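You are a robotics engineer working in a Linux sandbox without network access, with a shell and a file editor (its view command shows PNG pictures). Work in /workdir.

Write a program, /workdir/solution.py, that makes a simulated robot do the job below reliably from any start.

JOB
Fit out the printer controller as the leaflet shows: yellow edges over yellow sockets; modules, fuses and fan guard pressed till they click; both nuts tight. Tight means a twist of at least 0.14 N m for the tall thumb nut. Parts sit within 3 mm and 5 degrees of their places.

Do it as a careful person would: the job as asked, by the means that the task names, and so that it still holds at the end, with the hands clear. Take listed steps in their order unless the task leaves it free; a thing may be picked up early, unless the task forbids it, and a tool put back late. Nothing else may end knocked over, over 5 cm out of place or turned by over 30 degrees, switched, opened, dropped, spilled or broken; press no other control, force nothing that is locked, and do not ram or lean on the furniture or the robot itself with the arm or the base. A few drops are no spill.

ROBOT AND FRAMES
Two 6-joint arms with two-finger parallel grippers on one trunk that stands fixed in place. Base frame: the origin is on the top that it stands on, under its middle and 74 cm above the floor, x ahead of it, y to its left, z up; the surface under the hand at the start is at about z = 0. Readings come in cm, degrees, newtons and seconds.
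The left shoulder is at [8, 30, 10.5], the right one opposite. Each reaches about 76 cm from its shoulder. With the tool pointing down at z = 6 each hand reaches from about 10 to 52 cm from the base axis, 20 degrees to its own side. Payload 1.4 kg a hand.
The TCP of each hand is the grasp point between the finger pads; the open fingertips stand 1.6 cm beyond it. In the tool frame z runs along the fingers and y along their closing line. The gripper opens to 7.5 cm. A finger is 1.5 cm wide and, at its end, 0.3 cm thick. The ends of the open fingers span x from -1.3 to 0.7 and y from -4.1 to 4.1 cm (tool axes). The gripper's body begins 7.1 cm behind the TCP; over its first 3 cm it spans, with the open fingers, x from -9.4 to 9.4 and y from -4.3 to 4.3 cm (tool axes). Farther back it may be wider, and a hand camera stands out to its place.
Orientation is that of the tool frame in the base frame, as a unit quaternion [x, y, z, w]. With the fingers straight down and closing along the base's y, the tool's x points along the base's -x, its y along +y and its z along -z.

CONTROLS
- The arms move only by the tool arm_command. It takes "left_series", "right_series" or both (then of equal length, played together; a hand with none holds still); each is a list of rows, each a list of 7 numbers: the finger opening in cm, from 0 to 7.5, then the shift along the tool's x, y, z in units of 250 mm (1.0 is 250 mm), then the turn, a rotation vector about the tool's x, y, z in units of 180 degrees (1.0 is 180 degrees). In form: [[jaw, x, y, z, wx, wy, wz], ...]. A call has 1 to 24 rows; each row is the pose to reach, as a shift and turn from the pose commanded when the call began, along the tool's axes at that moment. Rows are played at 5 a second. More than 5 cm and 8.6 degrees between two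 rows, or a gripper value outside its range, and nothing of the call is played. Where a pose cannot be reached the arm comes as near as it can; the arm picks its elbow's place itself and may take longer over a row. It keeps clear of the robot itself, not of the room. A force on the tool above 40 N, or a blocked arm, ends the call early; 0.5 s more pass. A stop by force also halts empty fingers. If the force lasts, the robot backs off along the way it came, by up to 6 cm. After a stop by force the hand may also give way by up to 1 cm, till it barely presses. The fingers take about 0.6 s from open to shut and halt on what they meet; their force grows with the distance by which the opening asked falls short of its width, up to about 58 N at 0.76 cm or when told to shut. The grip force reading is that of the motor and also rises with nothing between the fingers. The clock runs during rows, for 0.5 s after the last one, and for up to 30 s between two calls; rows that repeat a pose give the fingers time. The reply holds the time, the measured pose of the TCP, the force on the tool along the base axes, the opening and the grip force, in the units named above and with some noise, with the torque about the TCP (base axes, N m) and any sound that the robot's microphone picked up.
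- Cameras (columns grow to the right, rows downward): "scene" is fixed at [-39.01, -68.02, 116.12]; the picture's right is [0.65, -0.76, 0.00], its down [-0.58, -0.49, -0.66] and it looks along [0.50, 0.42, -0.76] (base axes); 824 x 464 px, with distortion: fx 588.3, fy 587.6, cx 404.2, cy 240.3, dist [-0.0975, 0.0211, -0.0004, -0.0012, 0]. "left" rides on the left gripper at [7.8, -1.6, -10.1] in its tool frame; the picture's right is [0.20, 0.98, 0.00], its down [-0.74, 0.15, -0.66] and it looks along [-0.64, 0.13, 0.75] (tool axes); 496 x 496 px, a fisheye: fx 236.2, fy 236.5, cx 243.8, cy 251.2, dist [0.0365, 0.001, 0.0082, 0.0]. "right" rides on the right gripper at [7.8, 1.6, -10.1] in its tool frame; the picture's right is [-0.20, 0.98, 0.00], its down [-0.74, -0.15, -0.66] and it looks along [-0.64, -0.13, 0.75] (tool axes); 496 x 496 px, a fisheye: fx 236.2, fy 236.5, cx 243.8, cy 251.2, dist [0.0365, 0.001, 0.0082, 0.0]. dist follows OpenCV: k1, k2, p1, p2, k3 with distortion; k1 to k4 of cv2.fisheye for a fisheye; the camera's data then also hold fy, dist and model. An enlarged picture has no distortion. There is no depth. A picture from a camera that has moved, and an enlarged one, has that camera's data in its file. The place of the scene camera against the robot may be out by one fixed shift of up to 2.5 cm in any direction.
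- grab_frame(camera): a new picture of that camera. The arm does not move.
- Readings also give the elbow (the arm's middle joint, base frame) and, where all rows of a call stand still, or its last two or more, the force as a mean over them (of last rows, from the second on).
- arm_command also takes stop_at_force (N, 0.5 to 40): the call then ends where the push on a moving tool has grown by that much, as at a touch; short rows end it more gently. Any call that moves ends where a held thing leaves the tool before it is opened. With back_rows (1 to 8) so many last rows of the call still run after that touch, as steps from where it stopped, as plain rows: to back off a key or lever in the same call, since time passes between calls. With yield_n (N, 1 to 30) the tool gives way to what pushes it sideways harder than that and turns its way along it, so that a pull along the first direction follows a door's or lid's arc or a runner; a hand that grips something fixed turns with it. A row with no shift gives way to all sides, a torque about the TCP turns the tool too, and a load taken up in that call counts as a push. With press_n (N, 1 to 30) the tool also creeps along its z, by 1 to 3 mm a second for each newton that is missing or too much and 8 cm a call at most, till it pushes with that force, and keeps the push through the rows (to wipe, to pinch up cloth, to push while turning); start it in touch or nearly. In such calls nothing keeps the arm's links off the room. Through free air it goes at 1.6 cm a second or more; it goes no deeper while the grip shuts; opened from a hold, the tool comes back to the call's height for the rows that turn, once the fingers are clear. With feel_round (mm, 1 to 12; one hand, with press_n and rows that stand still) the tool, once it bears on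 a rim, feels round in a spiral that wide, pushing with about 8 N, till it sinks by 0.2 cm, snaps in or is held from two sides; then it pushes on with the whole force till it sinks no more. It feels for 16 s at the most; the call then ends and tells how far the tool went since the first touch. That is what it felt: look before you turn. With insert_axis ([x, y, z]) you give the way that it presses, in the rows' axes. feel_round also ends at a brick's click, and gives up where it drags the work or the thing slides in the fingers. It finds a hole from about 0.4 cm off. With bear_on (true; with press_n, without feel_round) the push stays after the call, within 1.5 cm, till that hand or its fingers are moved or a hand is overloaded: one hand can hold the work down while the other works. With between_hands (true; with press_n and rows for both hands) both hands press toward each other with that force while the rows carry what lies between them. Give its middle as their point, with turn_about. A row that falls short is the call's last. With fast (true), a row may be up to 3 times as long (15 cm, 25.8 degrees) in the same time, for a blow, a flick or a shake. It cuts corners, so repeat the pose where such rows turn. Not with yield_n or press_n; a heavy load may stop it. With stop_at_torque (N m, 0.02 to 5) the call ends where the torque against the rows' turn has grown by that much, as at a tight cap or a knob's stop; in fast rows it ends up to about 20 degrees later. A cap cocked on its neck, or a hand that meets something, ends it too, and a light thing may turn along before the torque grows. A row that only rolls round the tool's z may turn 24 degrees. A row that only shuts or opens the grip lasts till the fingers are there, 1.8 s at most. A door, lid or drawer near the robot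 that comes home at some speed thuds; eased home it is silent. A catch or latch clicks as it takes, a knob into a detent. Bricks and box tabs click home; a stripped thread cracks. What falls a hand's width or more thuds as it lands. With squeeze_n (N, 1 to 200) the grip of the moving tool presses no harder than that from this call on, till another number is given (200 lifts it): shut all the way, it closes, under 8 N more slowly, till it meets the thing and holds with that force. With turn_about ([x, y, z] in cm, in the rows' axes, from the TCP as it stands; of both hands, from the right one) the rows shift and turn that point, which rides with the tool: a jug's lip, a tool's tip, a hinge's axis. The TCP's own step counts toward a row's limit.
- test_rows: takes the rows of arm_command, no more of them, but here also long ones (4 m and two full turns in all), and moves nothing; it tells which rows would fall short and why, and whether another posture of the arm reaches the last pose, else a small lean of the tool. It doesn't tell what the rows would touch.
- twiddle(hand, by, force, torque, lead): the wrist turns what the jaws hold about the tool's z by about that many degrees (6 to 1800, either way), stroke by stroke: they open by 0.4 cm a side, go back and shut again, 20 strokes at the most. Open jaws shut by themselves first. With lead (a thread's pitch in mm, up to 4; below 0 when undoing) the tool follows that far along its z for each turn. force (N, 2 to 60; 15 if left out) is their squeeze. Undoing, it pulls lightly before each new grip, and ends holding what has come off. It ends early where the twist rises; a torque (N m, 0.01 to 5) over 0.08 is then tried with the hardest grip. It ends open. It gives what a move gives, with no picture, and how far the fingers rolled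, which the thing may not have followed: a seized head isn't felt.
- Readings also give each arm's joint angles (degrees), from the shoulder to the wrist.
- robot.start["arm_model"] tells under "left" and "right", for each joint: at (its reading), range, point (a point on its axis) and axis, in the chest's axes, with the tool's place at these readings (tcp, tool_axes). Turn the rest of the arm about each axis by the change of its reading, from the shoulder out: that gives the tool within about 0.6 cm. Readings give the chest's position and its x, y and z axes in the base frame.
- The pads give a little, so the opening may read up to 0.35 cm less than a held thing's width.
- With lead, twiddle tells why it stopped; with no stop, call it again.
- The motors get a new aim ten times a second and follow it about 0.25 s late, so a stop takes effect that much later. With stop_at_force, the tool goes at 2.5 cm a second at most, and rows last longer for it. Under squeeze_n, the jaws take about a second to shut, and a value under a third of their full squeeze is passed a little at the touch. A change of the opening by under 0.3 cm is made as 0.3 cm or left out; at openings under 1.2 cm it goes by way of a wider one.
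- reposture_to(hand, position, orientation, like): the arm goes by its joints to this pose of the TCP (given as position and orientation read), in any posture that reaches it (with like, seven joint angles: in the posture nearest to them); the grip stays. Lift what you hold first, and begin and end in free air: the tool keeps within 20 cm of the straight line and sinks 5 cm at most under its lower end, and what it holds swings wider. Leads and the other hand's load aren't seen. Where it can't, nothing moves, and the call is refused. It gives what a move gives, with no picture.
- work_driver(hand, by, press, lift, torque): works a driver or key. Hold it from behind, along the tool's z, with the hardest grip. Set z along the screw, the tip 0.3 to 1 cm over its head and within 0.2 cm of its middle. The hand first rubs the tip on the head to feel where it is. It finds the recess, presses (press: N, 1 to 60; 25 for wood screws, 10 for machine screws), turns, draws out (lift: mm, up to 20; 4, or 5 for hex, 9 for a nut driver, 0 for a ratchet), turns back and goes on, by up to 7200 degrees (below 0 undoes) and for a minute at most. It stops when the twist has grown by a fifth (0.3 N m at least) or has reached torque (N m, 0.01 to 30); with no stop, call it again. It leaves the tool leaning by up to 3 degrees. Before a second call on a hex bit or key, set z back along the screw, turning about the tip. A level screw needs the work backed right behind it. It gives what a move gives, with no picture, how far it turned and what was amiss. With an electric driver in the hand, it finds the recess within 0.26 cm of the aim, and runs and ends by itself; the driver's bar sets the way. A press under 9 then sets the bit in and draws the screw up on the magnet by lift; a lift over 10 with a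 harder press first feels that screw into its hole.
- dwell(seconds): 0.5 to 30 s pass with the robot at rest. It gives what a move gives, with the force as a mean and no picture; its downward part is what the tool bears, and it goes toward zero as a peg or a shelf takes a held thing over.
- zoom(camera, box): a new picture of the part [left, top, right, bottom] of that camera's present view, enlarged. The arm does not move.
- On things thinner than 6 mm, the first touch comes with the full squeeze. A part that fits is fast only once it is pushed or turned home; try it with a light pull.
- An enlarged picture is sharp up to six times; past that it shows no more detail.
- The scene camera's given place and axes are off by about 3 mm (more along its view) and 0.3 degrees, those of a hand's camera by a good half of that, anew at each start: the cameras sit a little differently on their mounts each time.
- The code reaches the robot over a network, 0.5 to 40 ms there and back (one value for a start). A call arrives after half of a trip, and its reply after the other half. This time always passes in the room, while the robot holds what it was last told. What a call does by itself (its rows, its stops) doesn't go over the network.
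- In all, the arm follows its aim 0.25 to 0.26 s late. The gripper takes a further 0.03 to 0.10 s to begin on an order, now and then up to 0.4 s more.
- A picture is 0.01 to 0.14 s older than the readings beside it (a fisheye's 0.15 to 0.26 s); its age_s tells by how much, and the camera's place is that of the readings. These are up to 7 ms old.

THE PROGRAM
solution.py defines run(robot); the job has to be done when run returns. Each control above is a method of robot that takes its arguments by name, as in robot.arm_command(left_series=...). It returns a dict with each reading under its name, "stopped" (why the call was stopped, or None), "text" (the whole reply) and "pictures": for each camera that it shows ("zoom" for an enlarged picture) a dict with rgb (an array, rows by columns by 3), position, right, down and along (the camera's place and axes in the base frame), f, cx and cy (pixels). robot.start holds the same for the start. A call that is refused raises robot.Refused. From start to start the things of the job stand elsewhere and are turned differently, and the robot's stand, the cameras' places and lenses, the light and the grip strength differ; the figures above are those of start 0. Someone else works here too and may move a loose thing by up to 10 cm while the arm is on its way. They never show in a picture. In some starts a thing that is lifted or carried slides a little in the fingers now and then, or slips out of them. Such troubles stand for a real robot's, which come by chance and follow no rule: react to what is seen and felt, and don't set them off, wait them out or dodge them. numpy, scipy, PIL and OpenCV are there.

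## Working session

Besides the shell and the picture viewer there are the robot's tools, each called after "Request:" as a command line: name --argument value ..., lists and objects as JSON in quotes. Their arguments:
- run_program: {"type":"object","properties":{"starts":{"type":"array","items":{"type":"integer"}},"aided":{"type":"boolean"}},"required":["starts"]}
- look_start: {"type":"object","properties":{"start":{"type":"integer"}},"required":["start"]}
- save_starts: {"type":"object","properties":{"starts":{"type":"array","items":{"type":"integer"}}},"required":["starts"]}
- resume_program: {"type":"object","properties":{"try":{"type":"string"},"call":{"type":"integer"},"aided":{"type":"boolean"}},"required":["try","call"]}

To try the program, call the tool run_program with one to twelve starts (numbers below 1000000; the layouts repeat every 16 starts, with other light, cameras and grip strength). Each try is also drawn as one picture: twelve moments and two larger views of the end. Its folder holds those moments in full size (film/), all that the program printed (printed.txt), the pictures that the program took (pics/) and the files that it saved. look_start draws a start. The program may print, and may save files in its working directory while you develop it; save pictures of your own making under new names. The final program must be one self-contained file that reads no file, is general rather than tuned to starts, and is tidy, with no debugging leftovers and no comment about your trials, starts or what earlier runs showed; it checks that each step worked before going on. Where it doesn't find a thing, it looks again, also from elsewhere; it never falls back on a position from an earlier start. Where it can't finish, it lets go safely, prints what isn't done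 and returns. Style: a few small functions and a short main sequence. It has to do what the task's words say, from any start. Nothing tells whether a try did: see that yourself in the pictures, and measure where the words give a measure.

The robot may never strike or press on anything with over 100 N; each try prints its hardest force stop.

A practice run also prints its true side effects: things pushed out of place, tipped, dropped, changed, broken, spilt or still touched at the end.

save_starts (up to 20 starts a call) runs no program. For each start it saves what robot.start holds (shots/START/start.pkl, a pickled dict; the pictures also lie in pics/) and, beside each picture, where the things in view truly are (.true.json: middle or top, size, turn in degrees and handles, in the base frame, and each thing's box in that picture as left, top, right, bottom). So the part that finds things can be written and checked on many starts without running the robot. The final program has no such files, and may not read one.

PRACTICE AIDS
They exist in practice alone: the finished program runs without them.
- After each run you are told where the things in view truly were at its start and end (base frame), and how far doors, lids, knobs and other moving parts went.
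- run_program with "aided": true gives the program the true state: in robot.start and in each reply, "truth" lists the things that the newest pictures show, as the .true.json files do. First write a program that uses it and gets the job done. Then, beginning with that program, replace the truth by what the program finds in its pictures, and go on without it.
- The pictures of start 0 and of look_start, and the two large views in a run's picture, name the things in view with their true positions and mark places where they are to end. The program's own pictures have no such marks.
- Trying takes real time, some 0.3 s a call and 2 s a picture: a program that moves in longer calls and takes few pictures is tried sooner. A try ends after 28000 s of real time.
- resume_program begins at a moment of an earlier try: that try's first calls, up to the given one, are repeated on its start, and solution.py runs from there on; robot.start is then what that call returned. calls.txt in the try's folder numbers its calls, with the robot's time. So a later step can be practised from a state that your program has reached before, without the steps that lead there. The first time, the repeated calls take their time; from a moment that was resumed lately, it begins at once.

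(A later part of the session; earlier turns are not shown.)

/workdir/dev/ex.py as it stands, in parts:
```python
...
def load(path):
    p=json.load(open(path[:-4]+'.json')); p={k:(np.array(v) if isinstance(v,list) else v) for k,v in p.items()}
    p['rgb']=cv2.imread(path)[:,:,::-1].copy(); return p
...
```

View /workdir/start0/pics/000_scene.png

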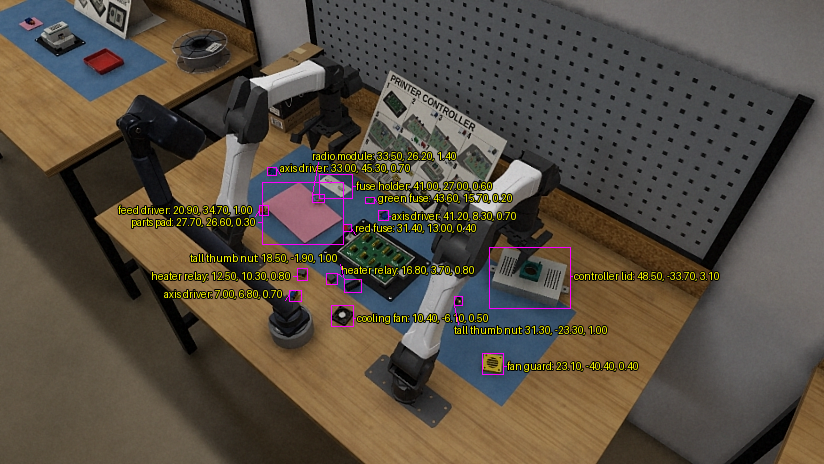

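```bash
cd /workdir; cat solution.py; cat dev/mont.py; cat shots/0/pics/000_scene.true.json | head -c 3500; ls shots/0 shots/0/pics; ls runs/005_start0/pics | head -50
```

```text
import sys; sys.path.insert(0,'/workdir/dev')
from ex import *
def run(robot):
    x=X(robot); K={h:Kin(robot.start,h) for h in ('left','right')}
    pickle.dump({k:v for k,v in robot.start.items() if k!='pictures'},open('start.pkl','wb'))
    B=np.array([28.5,-1,1.]); rng=np.random.default_rng(1)
    for h,sg in (('left',1),('right',-1)):
        n=0
        while n<32:
            p=np.array([rng.uniform(14,44),sg*rng.uniform(-8,40),rng.uniform(8,26)])
            R=Rot.from_rotvec(rng.normal(size=3)*[.6,.6,0]).as_matrix()@Rdown(rng.uniform(-180,180))
            pts=np.array([[0,4,1.6],[0,-4,1.6],[-9.4,6,-5.1],[-9.4,-6,-5.1],[9.4,4.3,-9],[9.4,-4.3,-9],[-12,0,-24]])@R.T+p
            if pts[:,2].min()<7 or pts[:,0].max()>50 or pts[:,0].min()<8: continue
            c=cam_axes(h).T@R.T@(B-p-R@CAMP[h]); d=np.linalg.norm(c)
            if c[2]/d<.8 or c[1]/d>-.2 or d>42 or (p+R@CAMP[h])[2]<.5*d: continue
            q=K[h].ik(p,R)
            if q is None or np.minimum(q-K[h].lim[:,0],K[h].lim[:,1]-q).min()<.1: continue
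            if x.call('reposture_to',hand=h,position=list(p),orientation=list(Rot.from_matrix(R).as_quat())) is None: continue
            x.call('dwell',seconds=.5); n+=1
            T=Rot.from_quat(x.last[h+'_orientation']).as_matrix(); A=T@cam_axes(h)
            u=proj(dict(position=np.array(x.last[h+'_position'])+T@CAMP[h],right=A[:,0],down=A[:,1],along=A[:,2]),B); w=236*9/d
            x.call('zoom',camera=h,box=[int(np.clip(v,0,496)) for v in (u[0]-w,u[1]-w,u[0]+w,u[1]+w)])
        x.go(h,[36,30*sg,12],Rdown(0,0))
    x.save()
import sys
from PIL import Image, ImageDraw
def mont(files,out,cols=3,size=496):
    n=len(files); rows=(n+cols-1)//cols
    W=Image.new('RGB',(cols*size,rows*size))
    for i,f in enumerate(files):
        im=Image.open(f).convert('RGB'); s=size/max(im.size); im=im.resize((int(im.size[0]*s),int(im.size[1]*s)),Image.LANCZOS)
        ImageDraw.Draw(im).text((2,2),f.split('/')[-1],fill=(255,255,0))
        W.paste(im,((i%cols)*size,(i//cols)*size))
    W.save(out)
if __name__=='__main__':
    mont(sys.argv[4:],sys.argv[1],int(sys.argv[2]),int(sys.argv[3]))
{"time_s": 0.0, "things": [{"name": "controller lid", "centre": [48.5, -33.7, 3.1], "size": [20.4, 11.4, 6.2], "yaw": 110.0, "tilt": 0, "foot_top_z": [0.0, 6.2], "box": [489, 247, 570, 308]}, {"name": "cooling fan", "centre": [10.4, -6.1, 0.5], "size": [4.0, 4.0, 1.0], "yaw": -170.0, "tilt": 0, "foot_top_z": [0.0, 1.0], "box": [331, 305, 353, 326]}, {"name": "axis driver", "centre": [7.0, 6.8, 0.7], "size": [1.5, 2.0, 2.3], "yaw": 106.0, "tilt": 100, "foot_top_z": [-0.2, 1.7], "box": [289, 290, 301, 301]}, {"name": "axis driver", "centre": [41.2, 8.3, 0.7], "size": [1.5, 2.0, 2.3], "yaw": -105.0, "tilt": 100, "foot_top_z": [-0.2, 1.7], "box": [378, 210, 388, 220]}, {"name": "axis driver", "centre":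 [33.0, 45.3, 0.7], "size": [1.5, 2.0, 2.3], "yaw": -69.0, "tilt": 100, "foot_top_z": [-0.2, 1.7], "box": [267, 167, 276, 175]}, {"name": "feed driver", "centre": [20.9, 34.7, 1.0], "size": [1.5, 2.0, 2.3], "yaw": -177.0, "tilt": 103, "foot_top_z": [-0.3, 2.2], "box": [259, 205, 268, 215]}, {"name": "heater relay", "centre": [16.8, 3.7, 0.8], "size": [1.6, 1.9, 2.4], "yaw": -5.0, "tilt": 90, "foot_top_z": [0.0, 1.6], "box": [326, 273, 337, 284]}, {"name": "heater relay", "centre": [12.5, 10.3, 0.8], "size": [1.6, 1.9, 2.4], "yaw": -154.0, "tilt": 90, "foot_top_z": [0.0, 1.6], "box": [297, 268, 307, 280]}, {"name": "radio module", "centre": [33.5, 26.2, 1.4], "size": [2.4, 2.9, 1.5], "yaw": 63.0, "tilt": 0, "foot_top_z": [0.6, 2.1], "box": [312, 194, 324, 202]}, {"name": "red fuse", "centre": [31.4, 13.0, 0.4], "size": [1.9, 0.5, 1.9], "yaw": -129.0, "tilt": 97, "foot_top_z": [0.0, 0.7], "box": [343, 224, 351, 231]}, {"name": "green fuse", "centre": [43.6, 15.7, 0.2], "size": [1.9, 0.5, 1.9], "yaw": -80.0, "tilt": 87, "foot_top_z": [-0.1, 0.5], "box": [365, 197, 374, 203]}, {"name": "fan guard", "centre": [23.1, -40.4, 0.4], "size": [4.2, 4.2, 0.8], "yaw": -151.0, "tilt": 0, "foot_top_z": [0.0, 0.8], "box": [482, 353, 503, 374]}, {"name": "tall thumb nut", "centre": [18.5, -1.9, 1.0], "size": [1.9, 1.9, 3.8], "yaw": 164.0, "tilt": 90, "foot_top_z": [0.0, 1.9], "box": [344, 279, 361, 292]}, {"name": "tall thumb nut", "centre": [31.3, -23.3, 1.0], "size": [1.9, 1.9, 3.8], "yaw": 96.0, "tilt": 90, "foot_top_z": [0.0, 1.9], "box": [454, 296, 462, 305]}, {"name": "fuse holder", "centre": [41.0, 27.0, 0.6], "size": [9.6, 4.4, 1.2], "yaw": -90.0, "tilt": 0, "foot_top_z": [0.0, 1.2], "box": [319, 174, 352, 198]}, {"name": "parts pad", "centre": [27.7, 26.6, 0.3], "size": [20.0, 13.0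, 0.6], "yaw": -96.0, "tilt": 0, "foot_top_z": [0.0, 0.6], "box": [262, 182, 343, 244]}]}shots/0:
pics
start.pkl

shots/0/pics:
000_left.json
000_left.png
000_left.true.json
000_right.json
000_right.png
000_right.true.json
000_scene.json
000_scene.png
000_scene.true.json
000_left.json
000_left.png
000_right.json
000_right.png
000_scene.json
000_scene.png
003_zoom.json
003_zoom.png
006_zoom.json
006_zoom.png
010_zoom.json
010_zoom.png
013_zoom.json
013_zoom.png
017_zoom.json
017_zoom.png
020_zoom.json
020_zoom.png
024_zoom.json
024_zoom.png
027_zoom.json
027_zoom.png
031_zoom.json
031_zoom.png
034_zoom.json
034_zoom.png
037_zoom.json
037_zoom.png
041_zoom.json
041_zoom.png
044_zoom.json
044_zoom.png
048_zoom.json
048_zoom.png
051_zoom.json
051_zoom.png
055_zoom.json
055_zoom.png
058_zoom.json
058_zoom.png
061_zoom.json
061_zoom.png
065_zoom.json
065_zoom.png
068_zoom.json
068_zoom.png
072_zoom.json
072_zoom.png
075_zoom.json
075_zoom.png
```

```bash
cd /workdir; python dev/mont.py pics/m.png 5 300 $(ls runs/005_start0/pics/*zoom.png | head -20); python dev/mont.py pics/m2.png 3 496 runs/005_start0/pics/000_left.png runs/005_start0/pics/000_right.png $(ls runs/006_start0/pics/*zoom.png | head -1)
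```

```text
(no output)
```

View /workdir/pics/m.png

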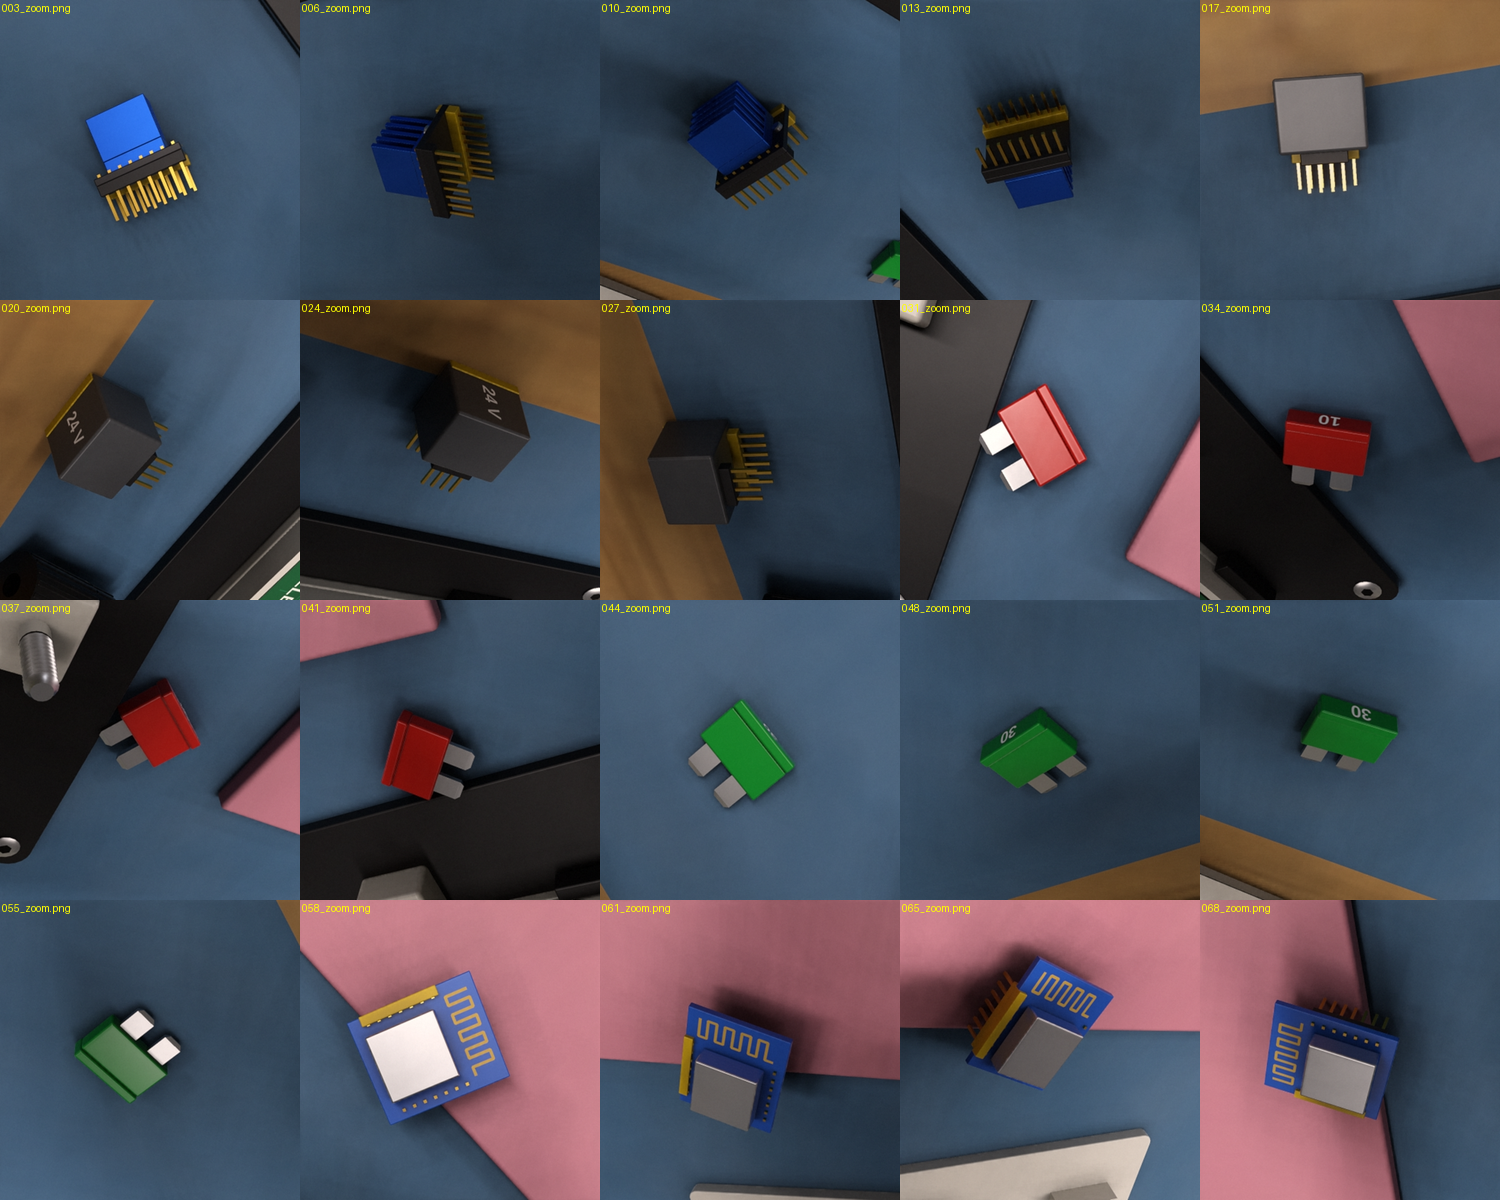

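View /workdir/pics/m2.png

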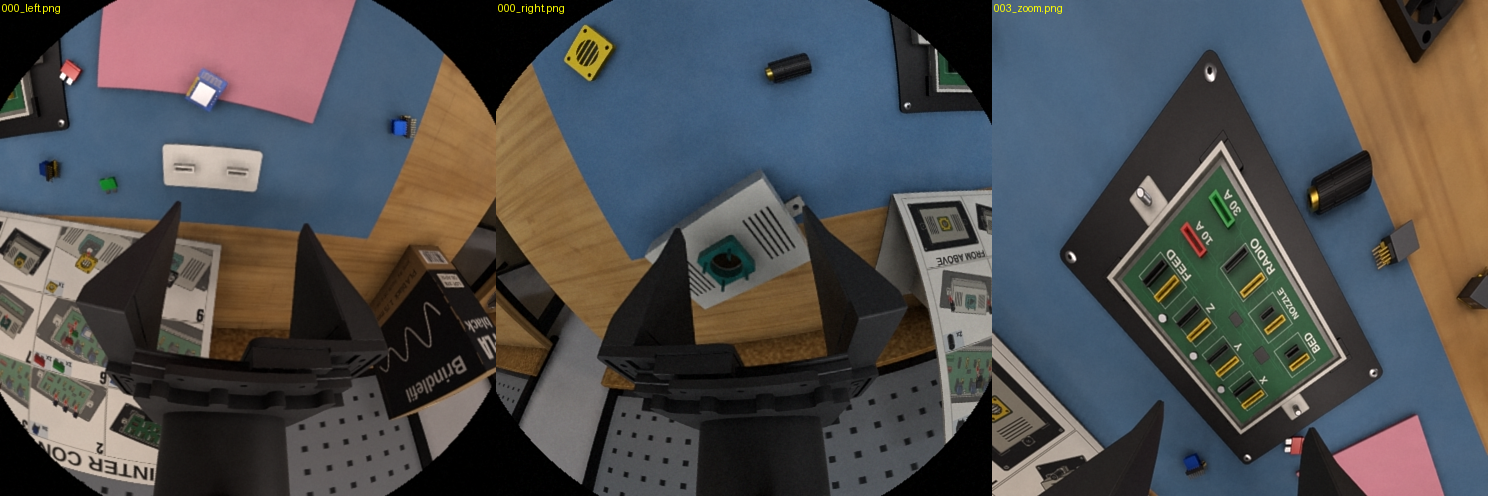

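```bash
cd /workdir; python -c "
import pickle,numpy as np
np.set_printoptions(precision=4,suppress=True,linewidth=200)
for s in (0,5):
  d=pickle.load(open(f'shots/{s}/start.pkl','rb'))
  print([k for k in d])
  for h in ('left','right')[:2-s//5]:
    m=d['arm_model'][h]
    for k,v in m.items(): print(h,k,v)
  print(d['chest position'],d['chest axes'],d['left_position'],d['left_orientation'],d['left_joint angles'])
  print({k:v for k,v in d['pictures']['left'].items() if k!='rgb'})
"; cat runs/008_start0/pics/003_zoom.json; python - <<'E'
import pickle
l=pickle.load(open('/workdir/runs/008_start0/log.pkl','rb'))
print(l[0][2]['text']); print(l[1][2]['text']);print(l[2][2]['text'])
E
```

```text
['stopped', 'text', 't', 'left_position', 'left_orientation', 'left_contact_force', 'left_moment', 'left_finger_gap', 'left_grip_force', 'left_joint angles', 'left_elbow', 'right_position', 'right_orientation', 'right_contact_force', 'right_moment', 'right_finger_gap', 'right_grip_force', 'right_joint angles', 'right_elbow', 'chest position', 'chest axes', 'pictures', 'arm_model']
left at [0.28, 24.64, 0.0, 75.36, 79.58, 89.55, 0.74]
left range [[-148.0, 173.0], [-88.0, 118.0], [0.0, 0.0], [2.0, 175.0], [-88.0, 88.0], [2.0, 178.0], [-118.0, 118.0]]
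left point [[6.0, 30.0, -4.09], [8.0, 29.99, 0.0], [8.0, 29.99, 0.0], [19.01, 29.93, 24.0], [44.18, 29.81, 25.65], [48.18, 29.8, 18.28], [44.26, 29.79, 14.72]]
left axis [[0.0, 0.0, -1.0], [0.0048, 1.0, 0.0], [0.0, 0.0, 0.0], [0.0048, 1.0, 0.0], [0.0048, 1.0, 0.0], [1.0, -0.0048, 0.0072], [-0.0071, 0.008, 0.9999]]
left slides [False, False, False, False, False, False, False]
left tcp [39.95, 29.65, 1.59]
left tool_axes [[-0.9999, -0.008, -0.0071], [-0.0079, 0.9999, -0.008], [0.0071, -0.008, -0.9999]]
right at [0.27, 24.86, 0.0, 72.82, 81.84, 89.57, 0.81]
right range [[-148.0, 173.0], [-88.0, 118.0], [0.0, 0.0], [2.0, 175.0], [-88.0, 88.0], [2.0, 178.0], [-118.0, 118.0]]
right point [[6.0, -30.0, -4.09], [8.0, -29.99, 0.0], [8.0, -29.99, 0.0], [19.1, -29.94, 23.96], [44.18, -29.82, 26.63], [48.19, -29.8, 19.26], [44.27, -29.79, 15.7]]
right axis [[0.0, 0.0, 1.0], [-0.0047, 1.0, 0.0], [0.0, 0.0, 0.0], [-0.0047, 1.0, 0.0], [-0.0047, 1.0, 0.0], [-1.0, -0.0047, -0.0084], [0.0083, 0.0075, -0.9999]]
right slides [False, False, False, False, False, False, False]
right tcp [39.98, -29.65, 2.56]
right tool_axes [[-0.9999, 0.0094, -0.0083], [0.0094, 0.9999, 0.0076], [0.0083, 0.0075, -0.9999]]
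[-0.01, -0.03, 10.5] [[1.0, 0.0, 0.0], [0.0, 1.0, 0.0], [0.0, 0.0, 1.0]] [39.94, 29.64, 12.11] [-0.005, 1.0, -0.004, 0.004] [0.3, 24.6, 0.0, 75.4, 79.6, 89.5, 0.7]
{'position': array([32.09, 28.03, 22.1 ]), 'right': array([-0.2104,  0.9776, -0.0103]), 'down': array([0.7326, 0.1646, 0.6605]), 'along': array([ 0.6474,  0.1314, -0.7508]), 'f': 236.2, 'cx': 243.8, 'cy': 251.2, 'fy': 236.5, 'dist': array([0.0365, 0.001 , 0.0082, 0.    ]), 'model': 'fisheye', 'age_s': 0.236}
['stopped', 'text', 't', 'left_position', 'left_orientation', 'left_contact_force', 'left_moment', 'left_finger_gap', 'left_grip_force', 'left_joint angles', 'left_elbow', 'right_position', 'right_orientation', 'right_contact_force', 'right_moment', 'right_finger_gap', 'right_grip_force', 'right_joint angles', 'right_elbow', 'chest position', 'chest axes', 'pictures', 'arm_model']
left at [0.24, 24.82, 0.0, 72.94, 81.72, 89.5, 0.82]
left range [[-148.0, 173.0], [-88.0, 118.0], [0.0, 0.0], [2.0, 175.0], [-88.0, 88.0], [2.0, 178.0], [-118.0, 118.0]]
left point [[6.0, 30.0, -4.09], [8.0, 29.99, 0.0], [8.0, 29.99, 0.0], [19.08, 29.94, 23.96], [44.17, 29.84, 26.6], [48.19, 29.82, 19.24], [44.27, 29.81, 15.67]]
left axis [[0.0, 0.0, -1.0], [0.0042, 1.0, 0.0], [0.0, 0.0, 0.0], [0.0042, 1.0, 0.0], [0.0042, 1.0, 0.0], [1.0, -0.0042, 0.009], [-0.0089, 0.0087, 0.9999]]
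left slides [False, False, False, False, False, False, False]
left tcp [39.99, 29.65, 2.53]
left tool_axes [[-0.9999, -0.0101, -0.0089], [-0.0101, 0.9999, -0.0088], [0.0089, -0.0087, -0.9999]]
[0.01, -0.0, 10.49] [[1.0, 0.0, 0.0], [0.0, 1.0, 0.0], [0.0, 0.0, 1.0]] [39.98, 29.66, 13.03] [-0.005, 1.0, -0.004, 0.004] [0.2, 24.8, 0.0, 72.9, 81.7, 89.5, 0.8]
{'position': array([32.11, 28.01, 23.03]), 'right': array([-0.2128,  0.9771, -0.012 ]), 'down': array([0.7311, 0.1675, 0.6613]), 'along': array([ 0.6481,  0.132 , -0.75  ]), 'f': 236.2, 'cx': 243.8, 'cy': 251.2, 'fy': 236.5, 'dist': array([0.0365, 0.001 , 0.0082, 0.    ]), 'model': 'fisheye', 'age_s': 0.234}
{"position": [20.04, 0.39, 18.91], "right": [0.6168, 0.7851, -0.0568], "down": [0.4851, -0.3223, 0.8128], "along": [0.6198, -0.529, -0.5796], "f": 205.4, "cx": 55.3, "cy": 440.3, "age_s": 0.24}t: 1.6
left_position: [27.66, -6.11, 10.99]
left_orientation: [0.417, 0.901, -0.056, 0.105]
left_contact_force: [-2.7, 3.3, -1.6]
left_moment: [0.01, -0.01, -0.03]
left_finger_gap: 7.5
left_grip_force: 0.1
left_joint angles: [58.6, 30.9, 0.0, 67.8, 67.7, 91.4, 8.8]
left_elbow: [14.09, 16.7, 33.12]
right_position: [39.97, -29.65, 13.08]
right_orientation: [0.004, 1.0, 0.004, 0.004]
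right_contact_force: [0.0, -0.2, -0.1]
right_moment: [0.0, 0.01, -0.02]
right_finger_gap: 7.5
right_grip_force: 0.1
right_joint angles: [0.3, 24.9, 0.0, 72.8, 81.8, 89.6, 0.8]
right_elbow: [19.11, -29.91, 34.5]
chest position: [-0.01, -0.03, 10.5]
chest axes: [[1.0, -0.0001, 0.0], [0.0001, 1.0, 0.0], [0.0, 0.0, 1.0]]
t: 2.6
left_position: [27.7, -6.15, 10.99]
left_orientation: [0.415, 0.902, -0.053, 0.108]
left_contact_force: [-1.0, 1.8, -0.6]
left_mean force: [-1.39, 2.32, -0.74]
left_moment: [0.0, 0.05, -0.05]
left_finger_gap: 7.5
left_grip_force: 0.0
left_joint angles: [58.8, 30.9, 0.0, 67.8, 67.6, 91.8, 9.1]
left_elbow: [14.09, 16.7, 33.12]
right_position: [39.97, -29.64, 13.08]
right_orientation: [0.004, 1.0, 0.004, 0.004]
right_contact_force: [0.4, 0.3, 0.6]
right_mean force: [0.43, 0.08, 0.04]
right_moment: [0.01, -0.04, 0.01]
right_finger_gap: 7.5
right_grip_force: 0.1
right_joint angles: [0.3, 24.9, 0.0, 72.8, 81.8, 89.6, 0.8]
right_elbow: [19.11, -29.91, 34.5]
chest position: [-0.01, -0.03, 10.5]
chest axes: [[1.0, 0.0, 0.0], [0.0, 1.0, 0.0], [0.0, 0.0, 1.0]]
0.87 times; it has an f, cx and cy of its own
```

```bash
cd /workdir; cat > src/a_geometry.py <<'E'
import itertools
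from dataclasses import dataclass, field

import cv2
import numpy as np
from scipy.spatial.transform import Rotation

# ---------------------------------------------------------------- poses (4 x 4, or stacks of them; cm, degrees)

X, Y, Z = np.eye(3)


def pose(position=(0, 0, 0), axes=np.eye(3)):
    position, axes = np.asarray(position, float), np.asarray(axes, float)
    result = np.zeros(np.broadcast_shapes(position.shape[:-1], axes.shape[:-2]) + (4, 4))
    result[..., :3, :3], result[..., :3, 3], result[..., 3, 3] = axes, position, 1
    return result


def length(vector):
    return np.linalg.norm(vector, axis=-1)


def unit(vector):
    return np.asarray(vector, float) / np.maximum(length(vector), 1e-12)[..., None]


def turn(axis, degrees, centre=(0, 0, 0)):
    """The turn about an axis through the centre."""
    x, y, z = unit(axis)
    cross, angle = np.array([[0, -z, y], [z, 0, -x], [-y, x, 0]]), np.radians(degrees)[..., None, None]
    axes = np.eye(3) + np.sin(angle) * cross + (1 - np.cos(angle)) * (cross @ cross)
    return pose(centre - axes @ np.asarray(centre, float), axes)


def inverse(frame):
    axes = np.swapaxes(frame[..., :3, :3], -1, -2)
    return pose(-(axes @ frame[..., :3, 3:])[..., 0], axes)


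def moved(frame, points):
    """Points given in a frame, as seen from outside it; a stack of frames gives a stack of results."""
    points = np.asarray(points, float)
    origin = frame[..., :3, 3] if points.ndim == 1 else frame[..., None, :3, 3]
    return points @ np.swapaxes(frame[..., :3, :3], -1, -2) + origin


def from_twist(twist):
    """The pose for a shift and a rotation vector in radians."""
    return pose(twist[:3], cv2.Rodrigues(np.array(twist[3:], float))[0])


def to_twist(frame):
    return np.concatenate([frame[..., :3, 3], Rotation.from_matrix(frame[..., :3, :3]).as_rotvec()], -1)


def apart(first, second):
    """Distance and angle between two poses."""
    twist = to_twist(inverse(first) @ second)
    return length(twist[..., :3]), np.degrees(length(twist[..., 3:]))


def between(first, second, share):
    return first @ from_twist(share * to_twist(inverse(first) @ second))


def angle_between(first, second):
    return np.degrees(np.arccos(np.clip((unit(first) * unit(second)).sum(-1), -1, 1)))


def swing(axis, first, second):
    """The angle about the axis that takes the first direction towards the second."""
    flat = (first * second).sum(-1) - (first @ axis) * (second @ axis)
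    return np.degrees(np.arctan2(np.cross(first, second) @ axis, flat))


def frame_along(z_axis, x_hint, position=(0, 0, 0)):
    y_axis = unit(np.cross(z_axis, x_hint))
    z_axis = np.broadcast_to(unit(z_axis), y_axis.shape)
    return pose(position, np.stack([np.cross(y_axis, z_axis), y_axis, z_axis], -1))
E
cat > src/f_chain.py <<'E'
# ---------------------------------------------------------------- the chain of an arm's joints

JOINTS = [0, 1, 3, 4, 5, 6]


class Chain:
    """Kinematics of one arm: an upright axis, three parallel ones and a wrist of two that cross."""

    def __init__(self, model, chest):
        self.rest, self.limits = np.array(model["at"])[JOINTS], np.array(model["range"])[JOINTS]
        self.points, self.axes = np.array(model["point"])[JOINTS] + chest, unit(np.array(model["axis"])[JOINTS])
        self.rest_tool = frame_along(model["tool_axes"][2], model["tool_axes"][0], np.add(model["tcp"], chest))
        self.wrist = self.points[5] + self.axes[5] * ((self.points[4] - self.points[5]) @ self.axes[5])

    def motions(self, joints):
        """How each link has moved from the rest posture."""
        changes = np.moveaxis(joints - self.rest, -1, 0)
        return list(itertools.accumulate(map(turn, self.axes, changes, self.points), np.matmul))

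    def tool(self, joints):
        return self.motions(joints)[-1] @ self.rest_tool

    def solve(self, tool):
        """The joint angles for a pose of the tool, whatever their limits; NaN where it is too far away."""
        (base, shoulder, elbow, pitch), (upright, level) = self.points[:4], self.axes[:2]
        motion, pointing = tool @ inverse(self.rest_tool), self.axes[5]
        first = swing(upright, self.wrist - base, moved(motion, self.wrist) - base)
        motion = turn(upright, -first, base) @ motion
        aim = motion[..., :3, :3] @ pointing
        lean = swing(level, pointing, aim)
        fifth = swing(self.axes[4], pointing, (turn(level, -lean) @ motion)[..., :3, :3] @ pointing)
        reach = moved(motion, self.wrist) - moved(turn(level, lean), self.wrist - pitch) - shoulder
        upper, lower = elbow - shoulder, pitch - elbow
        cosine = (length(reach) ** 2 - upper @ upper - lower @ lower) / (2 * length(upper) * length(lower))
        third = np.degrees(np.arccos(np.where(abs(cosine) < 1, cosine, np.nan))) - swing(level, upper, lower)
        second = swing(level, upper + moved(turn(level, third), lower), reach)
        rolled = (turn(self.axes[4], -fifth) @ turn(level, -lean) @ motion)[..., :3, :3] @ level
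        changes = np.stack([first, second, third, lean - second - third, fifth, swing(pointing, level, rolled)], -1)
        return (self.rest + changes + 180) % 360 - 180

    def slack(self, joints):
        """Degrees left to the nearest joint limit."""
        return np.nan_to_num(np.minimum(joints - self.limits[:, 0], self.limits[:, 1] - joints).min(-1), nan=-180)
E
cat > dev/lib.py <<'E'
import glob,os,sys,pickle,time,json
for _f in sorted(glob.glob('/workdir/src/*.py')): exec(compile(open(_f).read(),_f,'exec'))
np.set_printoptions(precision=3,suppress=True,linewidth=200)
def shot(s): return pickle.load(open(f'/workdir/shots/{s}/start.pkl','rb'))
def truth(s):
    out=[]
    for c in ('scene','left','right'):
        for t in json.load(open(f'/workdir/shots/{s}/pics/000_{c}.true.json'))['things']:
            if not any(t['name']==o['name'] and t['centre']==o['centre'] for o in out): out.append(t)
    return out
def load(path):
    p=json.load(open(path[:-4]+'.json')); p={k:(np.array(v) if isinstance(v,list) else v) for k,v in p.items()}
    p['rgb']=cv2.imread(path)[:,:,::-1].copy(); return p
def show(ims,name='m',cols=None):
    cols=cols or len(ims); H=max(i.shape[0] for i in ims); W=max(i.shape[1] for i in ims)
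    ims=[np.pad(i,((0,H-i.shape[0]+2),(0,W-i.shape[1]+2),(0,0))) for i in ims]; ims+=[ims[0]*0]*(-len(ims)%cols)
    cv2.imwrite(f'/workdir/pics/{name}.png',np.vstack([np.hstack(ims[i:i+cols]) for i in range(0,len(ims),cols)])[:,:,::-1])
E
cat > /tmp/t.py <<'E'
import sys; sys.path.insert(0,'/workdir/dev')
from lib import *
d=shot(0)
rng=np.random.default_rng(0)
for h in ('left','right'):
    c=Chain(d['arm_model'][h],np.array([0,0,10.5]))
    q=rng.uniform(c.limits[:,0],c.limits[:,1],(2000,6)); q[:,1]=rng.uniform(-20,90,2000); q[:,2]=rng.uniform(10,130,2000); q[:,4]=rng.uniform(20,160,2000)
    t=time.time(); T=c.tool(q); t1=time.time(); s=c.solve(T); t2=time.time()
    e=abs(s-q).max(1); print(h,t1-t,t2-t1,np.nanpercentile(e,[50,80,90,99]),np.isnan(e).sum())
    t=time.time(); s=c.solve(T[0]); print(time.time()-t,s,q[0])
    k=e<1; print(np.percentile(apart(T[k],c.tool(c.solve(T[k])))[0],[50,99]))
for s in range(16):
    T=[t for t in truth(s)]
    P=np.array([t['centre'][:2] for t in T if t['name'] not in('parts pad','fuse holder','controller lid') and t['size'][0]<10]); D=np.linalg.norm(P[:,None]-P,axis=2)+99*np.eye(len(P))
    print(s,len(T),np.sort(D.min(1))[:6:2], [(t['name'][:4],t['tilt']) for t in T if 'tilt' in t and not (t['tilt'] in (0,87,90,100))])
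E
python /tmp/t.py
```

```text
left 0.0033113956451416016 0.0050220489501953125 [  0.002   0.007   0.013 180.017] 11
0.000614166259765625 [ 56.465  33.978 119.825 -85.091  61.857  97.41 ] [ 56.465  33.979 119.824 -85.091  61.857  97.41 ]
[0.001 0.002]
right 0.0032024383544921875 0.00494384765625 [  0.005   0.014   0.043 180.035] 14
0.0005838871002197266 [-10.085  39.445 122.736 -81.295 136.781 -72.386] [-10.084  39.444 122.74  -81.301 136.781 -72.387]
[0.002 0.004]
0 16 [5.852 6.519 7.779] [('feed', 103), ('red ', 97)]
1 16 [6.597 8.006 9.546] [('radi', 17)]
2 16 [6.017 6.546 7.374] [('radi', 12)]
3 16 [6.227 7.841 8.157] []
4 16 [5.029 5.314 6.088] []
5 16 [5.099 7.782 9.101] [('axis', 104), ('feed', 127)]
6 16 [5.092 5.337 5.801] [('feed', 83), ('radi', 12)]
7 16 [5.124 5.464 5.595] [('axis', 109), ('axis', 104)]
8 16 [ 9.365  9.888 10.424] [('axis', 104), ('gree', 120)]
9 16 [ 6.549  6.694 10.807] [('feed', 113), ('heat', 102)]
10 16 [7.998 8.42  8.58 ] []
11 16 [4.639 5.124 6.718] [('axis', 125), ('radi', 12)]
12 16 [7.388 7.839 9.07 ] [('axis', 80), ('feed', 104), ('gree', 111)]
13 16 [6.53  8.785 9.964] []
14 16 [4.92  5.324 8.649] []
15 16 [ 7.841  8.324 12.088] [('feed', 103)]
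```

```bash
cd /workdir; cat > dev/x2.py <<'E'
from lib import *
DOWN=np.diag([-1.,1,-1,1])
class Rig:
    def __init__(s,robot):
        s.r=robot; s.log=[]; s.last=robot.start; s.t0=time.time()
        s.ch={h:Chain(robot.start['arm_model'][h],np.array([0,0,10.5])) for h in ('left','right')}
        s.cmd={h:s.read(h) for h in s.ch}; s.jaw={h:7.5 for h in s.ch}
        pickle.dump({k:v for k,v in robot.start.items() if k!='pictures'},open('start.pkl','wb'))
    def read(s,h,r=None):
        r=r or s.last; return pose(r[h+'_position'],Rotation.from_quat(r[h+'_orientation']).as_matrix())
    def call(s,name,tag='',**k):
        t=time.time()
        try: r=getattr(s.r,name)(**k)
        except s.r.Refused as e:
            print('REFUSED',name,e); s.log.append(dict(name=name,tag=tag,refused=str(e))); return None
        d={a:b for a,b in r.items() if a!='pictures'}
        d['pics']={c:{a:b for a,b in p.items() if a!='rgb'} for c,p in r.get('pictures',{}).items()}
        s.log.append(dict(name=name,tag=tag,args=k,reply=d,real=time.time()-t,cmd=dict(s.cmd)))
        if 'left_position' in r: s.last=r
        return r
    def rows(s,h,Ts,jaw=None,tag='',**k):
        if jaw is not None: s.jaw[h]=jaw
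        rows=[[s.jaw[h],*(to_twist(inverse(s.cmd[h])@T)/np.r_[[25]*3,[np.pi]*3]).tolist()] for T in Ts]
        s.cmd[h]=Ts[-1]
        return s.call('arm_command',tag,**{h+'_series':rows},**k)
    def line(s,h,T,step=4.,still=0,**k):
        d,a=apart(s.cmd[h],T); n=int(max(1,np.ceil(d/step),np.ceil(a/8)))
        return s.rows(h,[between(s.cmd[h],T,(i+1)/n) for i in range(n)]+[T]*still,**k)
    def joint(s,h,T,**k):
        c=s.ch[h]; a,b=c.solve(s.cmd[h]),c.solve(T); assert c.slack(b)>0,b
        for n in range(1,200):
            P=c.tool(a+np.linspace(0,1,n+1)[:,None]*(b-a)); d,g=apart(P[:-1],P[1:])
            if d.max()<4.5 and g.max()<8: break
        P=list(P[1:])
        while P: r=s.rows(h,P[:24],**k); P=P[24:]
        return r
    def sync(s,h,T):
        r=s.call('reposture_to',hand=h,position=T[:3,3].tolist(),orientation=Rotation.from_matrix(T[:3,:3]).as_quat().tolist()); s.cmd[h]=T; return r
    def save(s):
        pickle.dump(s.log,open('log.pkl','wb')); print('real',round(time.time()-s.t0),len(s.log),os.getcwd())
E
cat > solution.py <<'E'
import sys; sys.path.insert(0,'/workdir/dev')
from x2 import *
def run(robot):
    x=Rig(robot)
    try: go(x)
    finally: x.save()
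def go(x):
    rng=np.random.default_rng(0)
    h='left'; T0=pose((30,10,9))@DOWN
    x.sync(h,T0); x.call('dwell',seconds=.5)
    for i in range(50):
        sc=[.05,.1,.2,.5,1][i%5]
        T=between(x.cmd[h],T0,.2*sc)@from_twist(rng.normal(size=6)*sc*np.r_[[.6]*3,[.02]*3])
        x.line(h,T,tag='fr',still=i//25*2)
        x.call('dwell','frd',seconds=.5)
    # press
    T=pose((40,-18,6))@DOWN; h='right'
    x.sync(h,T); x.rows(h,[T]*2,jaw=0,tag='shut')
    x.line(h,pose((0,0,-7))@T,step=.5,stop_at_force=6,tag='touch'); x.call('dwell','d',seconds=.5)
    x.call('zoom',camera=h,box=[170,140,330,300])
    for f in (5,12,20,30):
        x.rows(h,[x.cmd[h]]*12,press_n=f,tag='press%d'%f); x.call('dwell','d',seconds=.5)
        x.call('zoom',camera=h,box=[170,140,330,300])
    x.line(h,pose((0,0,4))@x.cmd[h],tag='up'); x.call('dwell','d',seconds=.5)
    x.sync(h,T)
    for k in range(1,9):
        x.line(h,pose((0,0,-3-k))@T,step=.5,tag='plain%d'%k); x.call('dwell','d',seconds=.5)
        if x.log[-2]['reply']['stopped']: break
    x.call('zoom',camera=h,box=[170,140,330,300])
    x.line(h,pose((0,0,9))@x.cmd[h],tag='up'); x.sync(h,pose((38,-25,12))@DOWN)
    # handover
    P=np.array([40,0,16.]); a=unit([1,-1,-.5]); b=unit([1,1.25,-.5]); b=unit(b-a*(a@b))
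    A=frame_along(a,-b,P); B=frame_along(b,np.cross(a,b),P)
    print(x.ch['left'].solve(A),x.ch['right'].solve(B),x.ch['right'].solve(B@turn(Z,180)))
    if x.ch['right'].slack(x.ch['right'].solve(B))<0: B=B@turn(Z,180)
    x.joint('left',A,jaw=2.5,tag='A'); x.joint('right',B@pose((0,0,-10)),jaw=2.,tag='B')
    for d in (8,6,5,4,3,2.5):
        x.line('right',B@pose((0,0,-d)),tag='in%g'%d,stop_at_force=10)
        x.call('dwell','d',seconds=.5)
        x.call('zoom',camera='right',box=[130,100,370,340])
E
```

```text
(no output)
```

Request:
run_program --starts '[0]'

```text
start 0: the program ran to its end; ended at 153 s after 155 calls; force stops 1, the hardest at 46 N; side effects: none; picture: runs/009_start0/film.png
truly, at the start (base frame, cm): controller lid middle [48.5, -33.7, 3.1], turned 110.0 degrees; cooling fan middle [10.4, -6.1, 0.5], turned -170.0 degrees; axis driver middle [7.0, 6.8, 0.7], turned 106.0 degrees; axis driver middle [41.2, 8.3, 0.7], turned -105.0 degrees; axis driver middle [33.0, 45.3, 0.7], turned -69.0 degrees; feed driver middle [20.9, 34.7, 1.0], turned -177.0 degrees; heater relay middle [16.8, 3.7, 0.8], turned -5.0 degrees; heater relay middle [12.5, 10.3, 0.8], turned -154.0 degrees; radio module middle [33.5, 26.2, 1.4], turned 63.0 degrees; red fuse middle [31.4, 13.0, 0.4], turned -129.0 degrees; green fuse middle [43.6, 15.7, 0.2], turned -80.0 degrees; fan guard middle [23.1, -40.4, 0.4], turned -151.0 degrees; tall thumb nut middle [18.5, -1.9, 1.0], turned 164.0 degrees; tall thumb nut middle [31.3, -23.3, 1.0], turned 96.0 degrees; fuse holder middle [41.0, 27.0, 0.6], turned -90.0 degrees; parts pad middle [27.7, 26.6, 0.3], turned -96.0 degrees
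truly, at the end (base frame, cm): controller lid middle [48.5, -33.7, 3.1], turned 110.0 degrees; cooling fan middle [10.4, -6.1, 0.5], turned -170.0 degrees; axis driver middle [7.0, 6.8, 0.7], turned 106.0 degrees; axis driver middle [41.2, 8.3, 0.7], turned -105.0 degrees; axis driver middle [33.0, 45.3, 0.7], turned -69.0 degrees; feed driver middle [20.9, 34.7, 1.0], turned -177.0 degrees; heater relay middle [16.8, 3.7, 0.8], turned -5.0 degrees; heater relay middle [12.5, 10.3, 0.8], turned -154.0 degrees; radio module middle [33.5, 26.2, 1.4], turned 63.0 degrees; red fuse middle [31.4, 13.0, 0.4], turned -129.0 degrees; green fuse middle [43.6, 15.7, 0.2], turned -80.0 degrees; fan guard middle [23.1, -40.4, 0.4], turned -151.0 degrees; tall thumb nut middle [18.5, -1.9, 1.0], turned 164.0 degrees; tall thumb nut middle [31.3, -23.3, 1.0], turned 96.0 degrees; leaflet middle [58.0, 6.8, 13.3], turned -96.0 degrees; fuse holder middle [41.0, 27.0, 0.6], turned -90.0 degrees
[ 31.476   0.222 137.643 -27.893  77.265 103.857] [  38.515    2.494  145.507  -40.241   77.764 -163.441] [ 34.043  -1.907 128.27  -18.251  73.51   15.138]
real 159 155 /workdir/runs/009_start0
```

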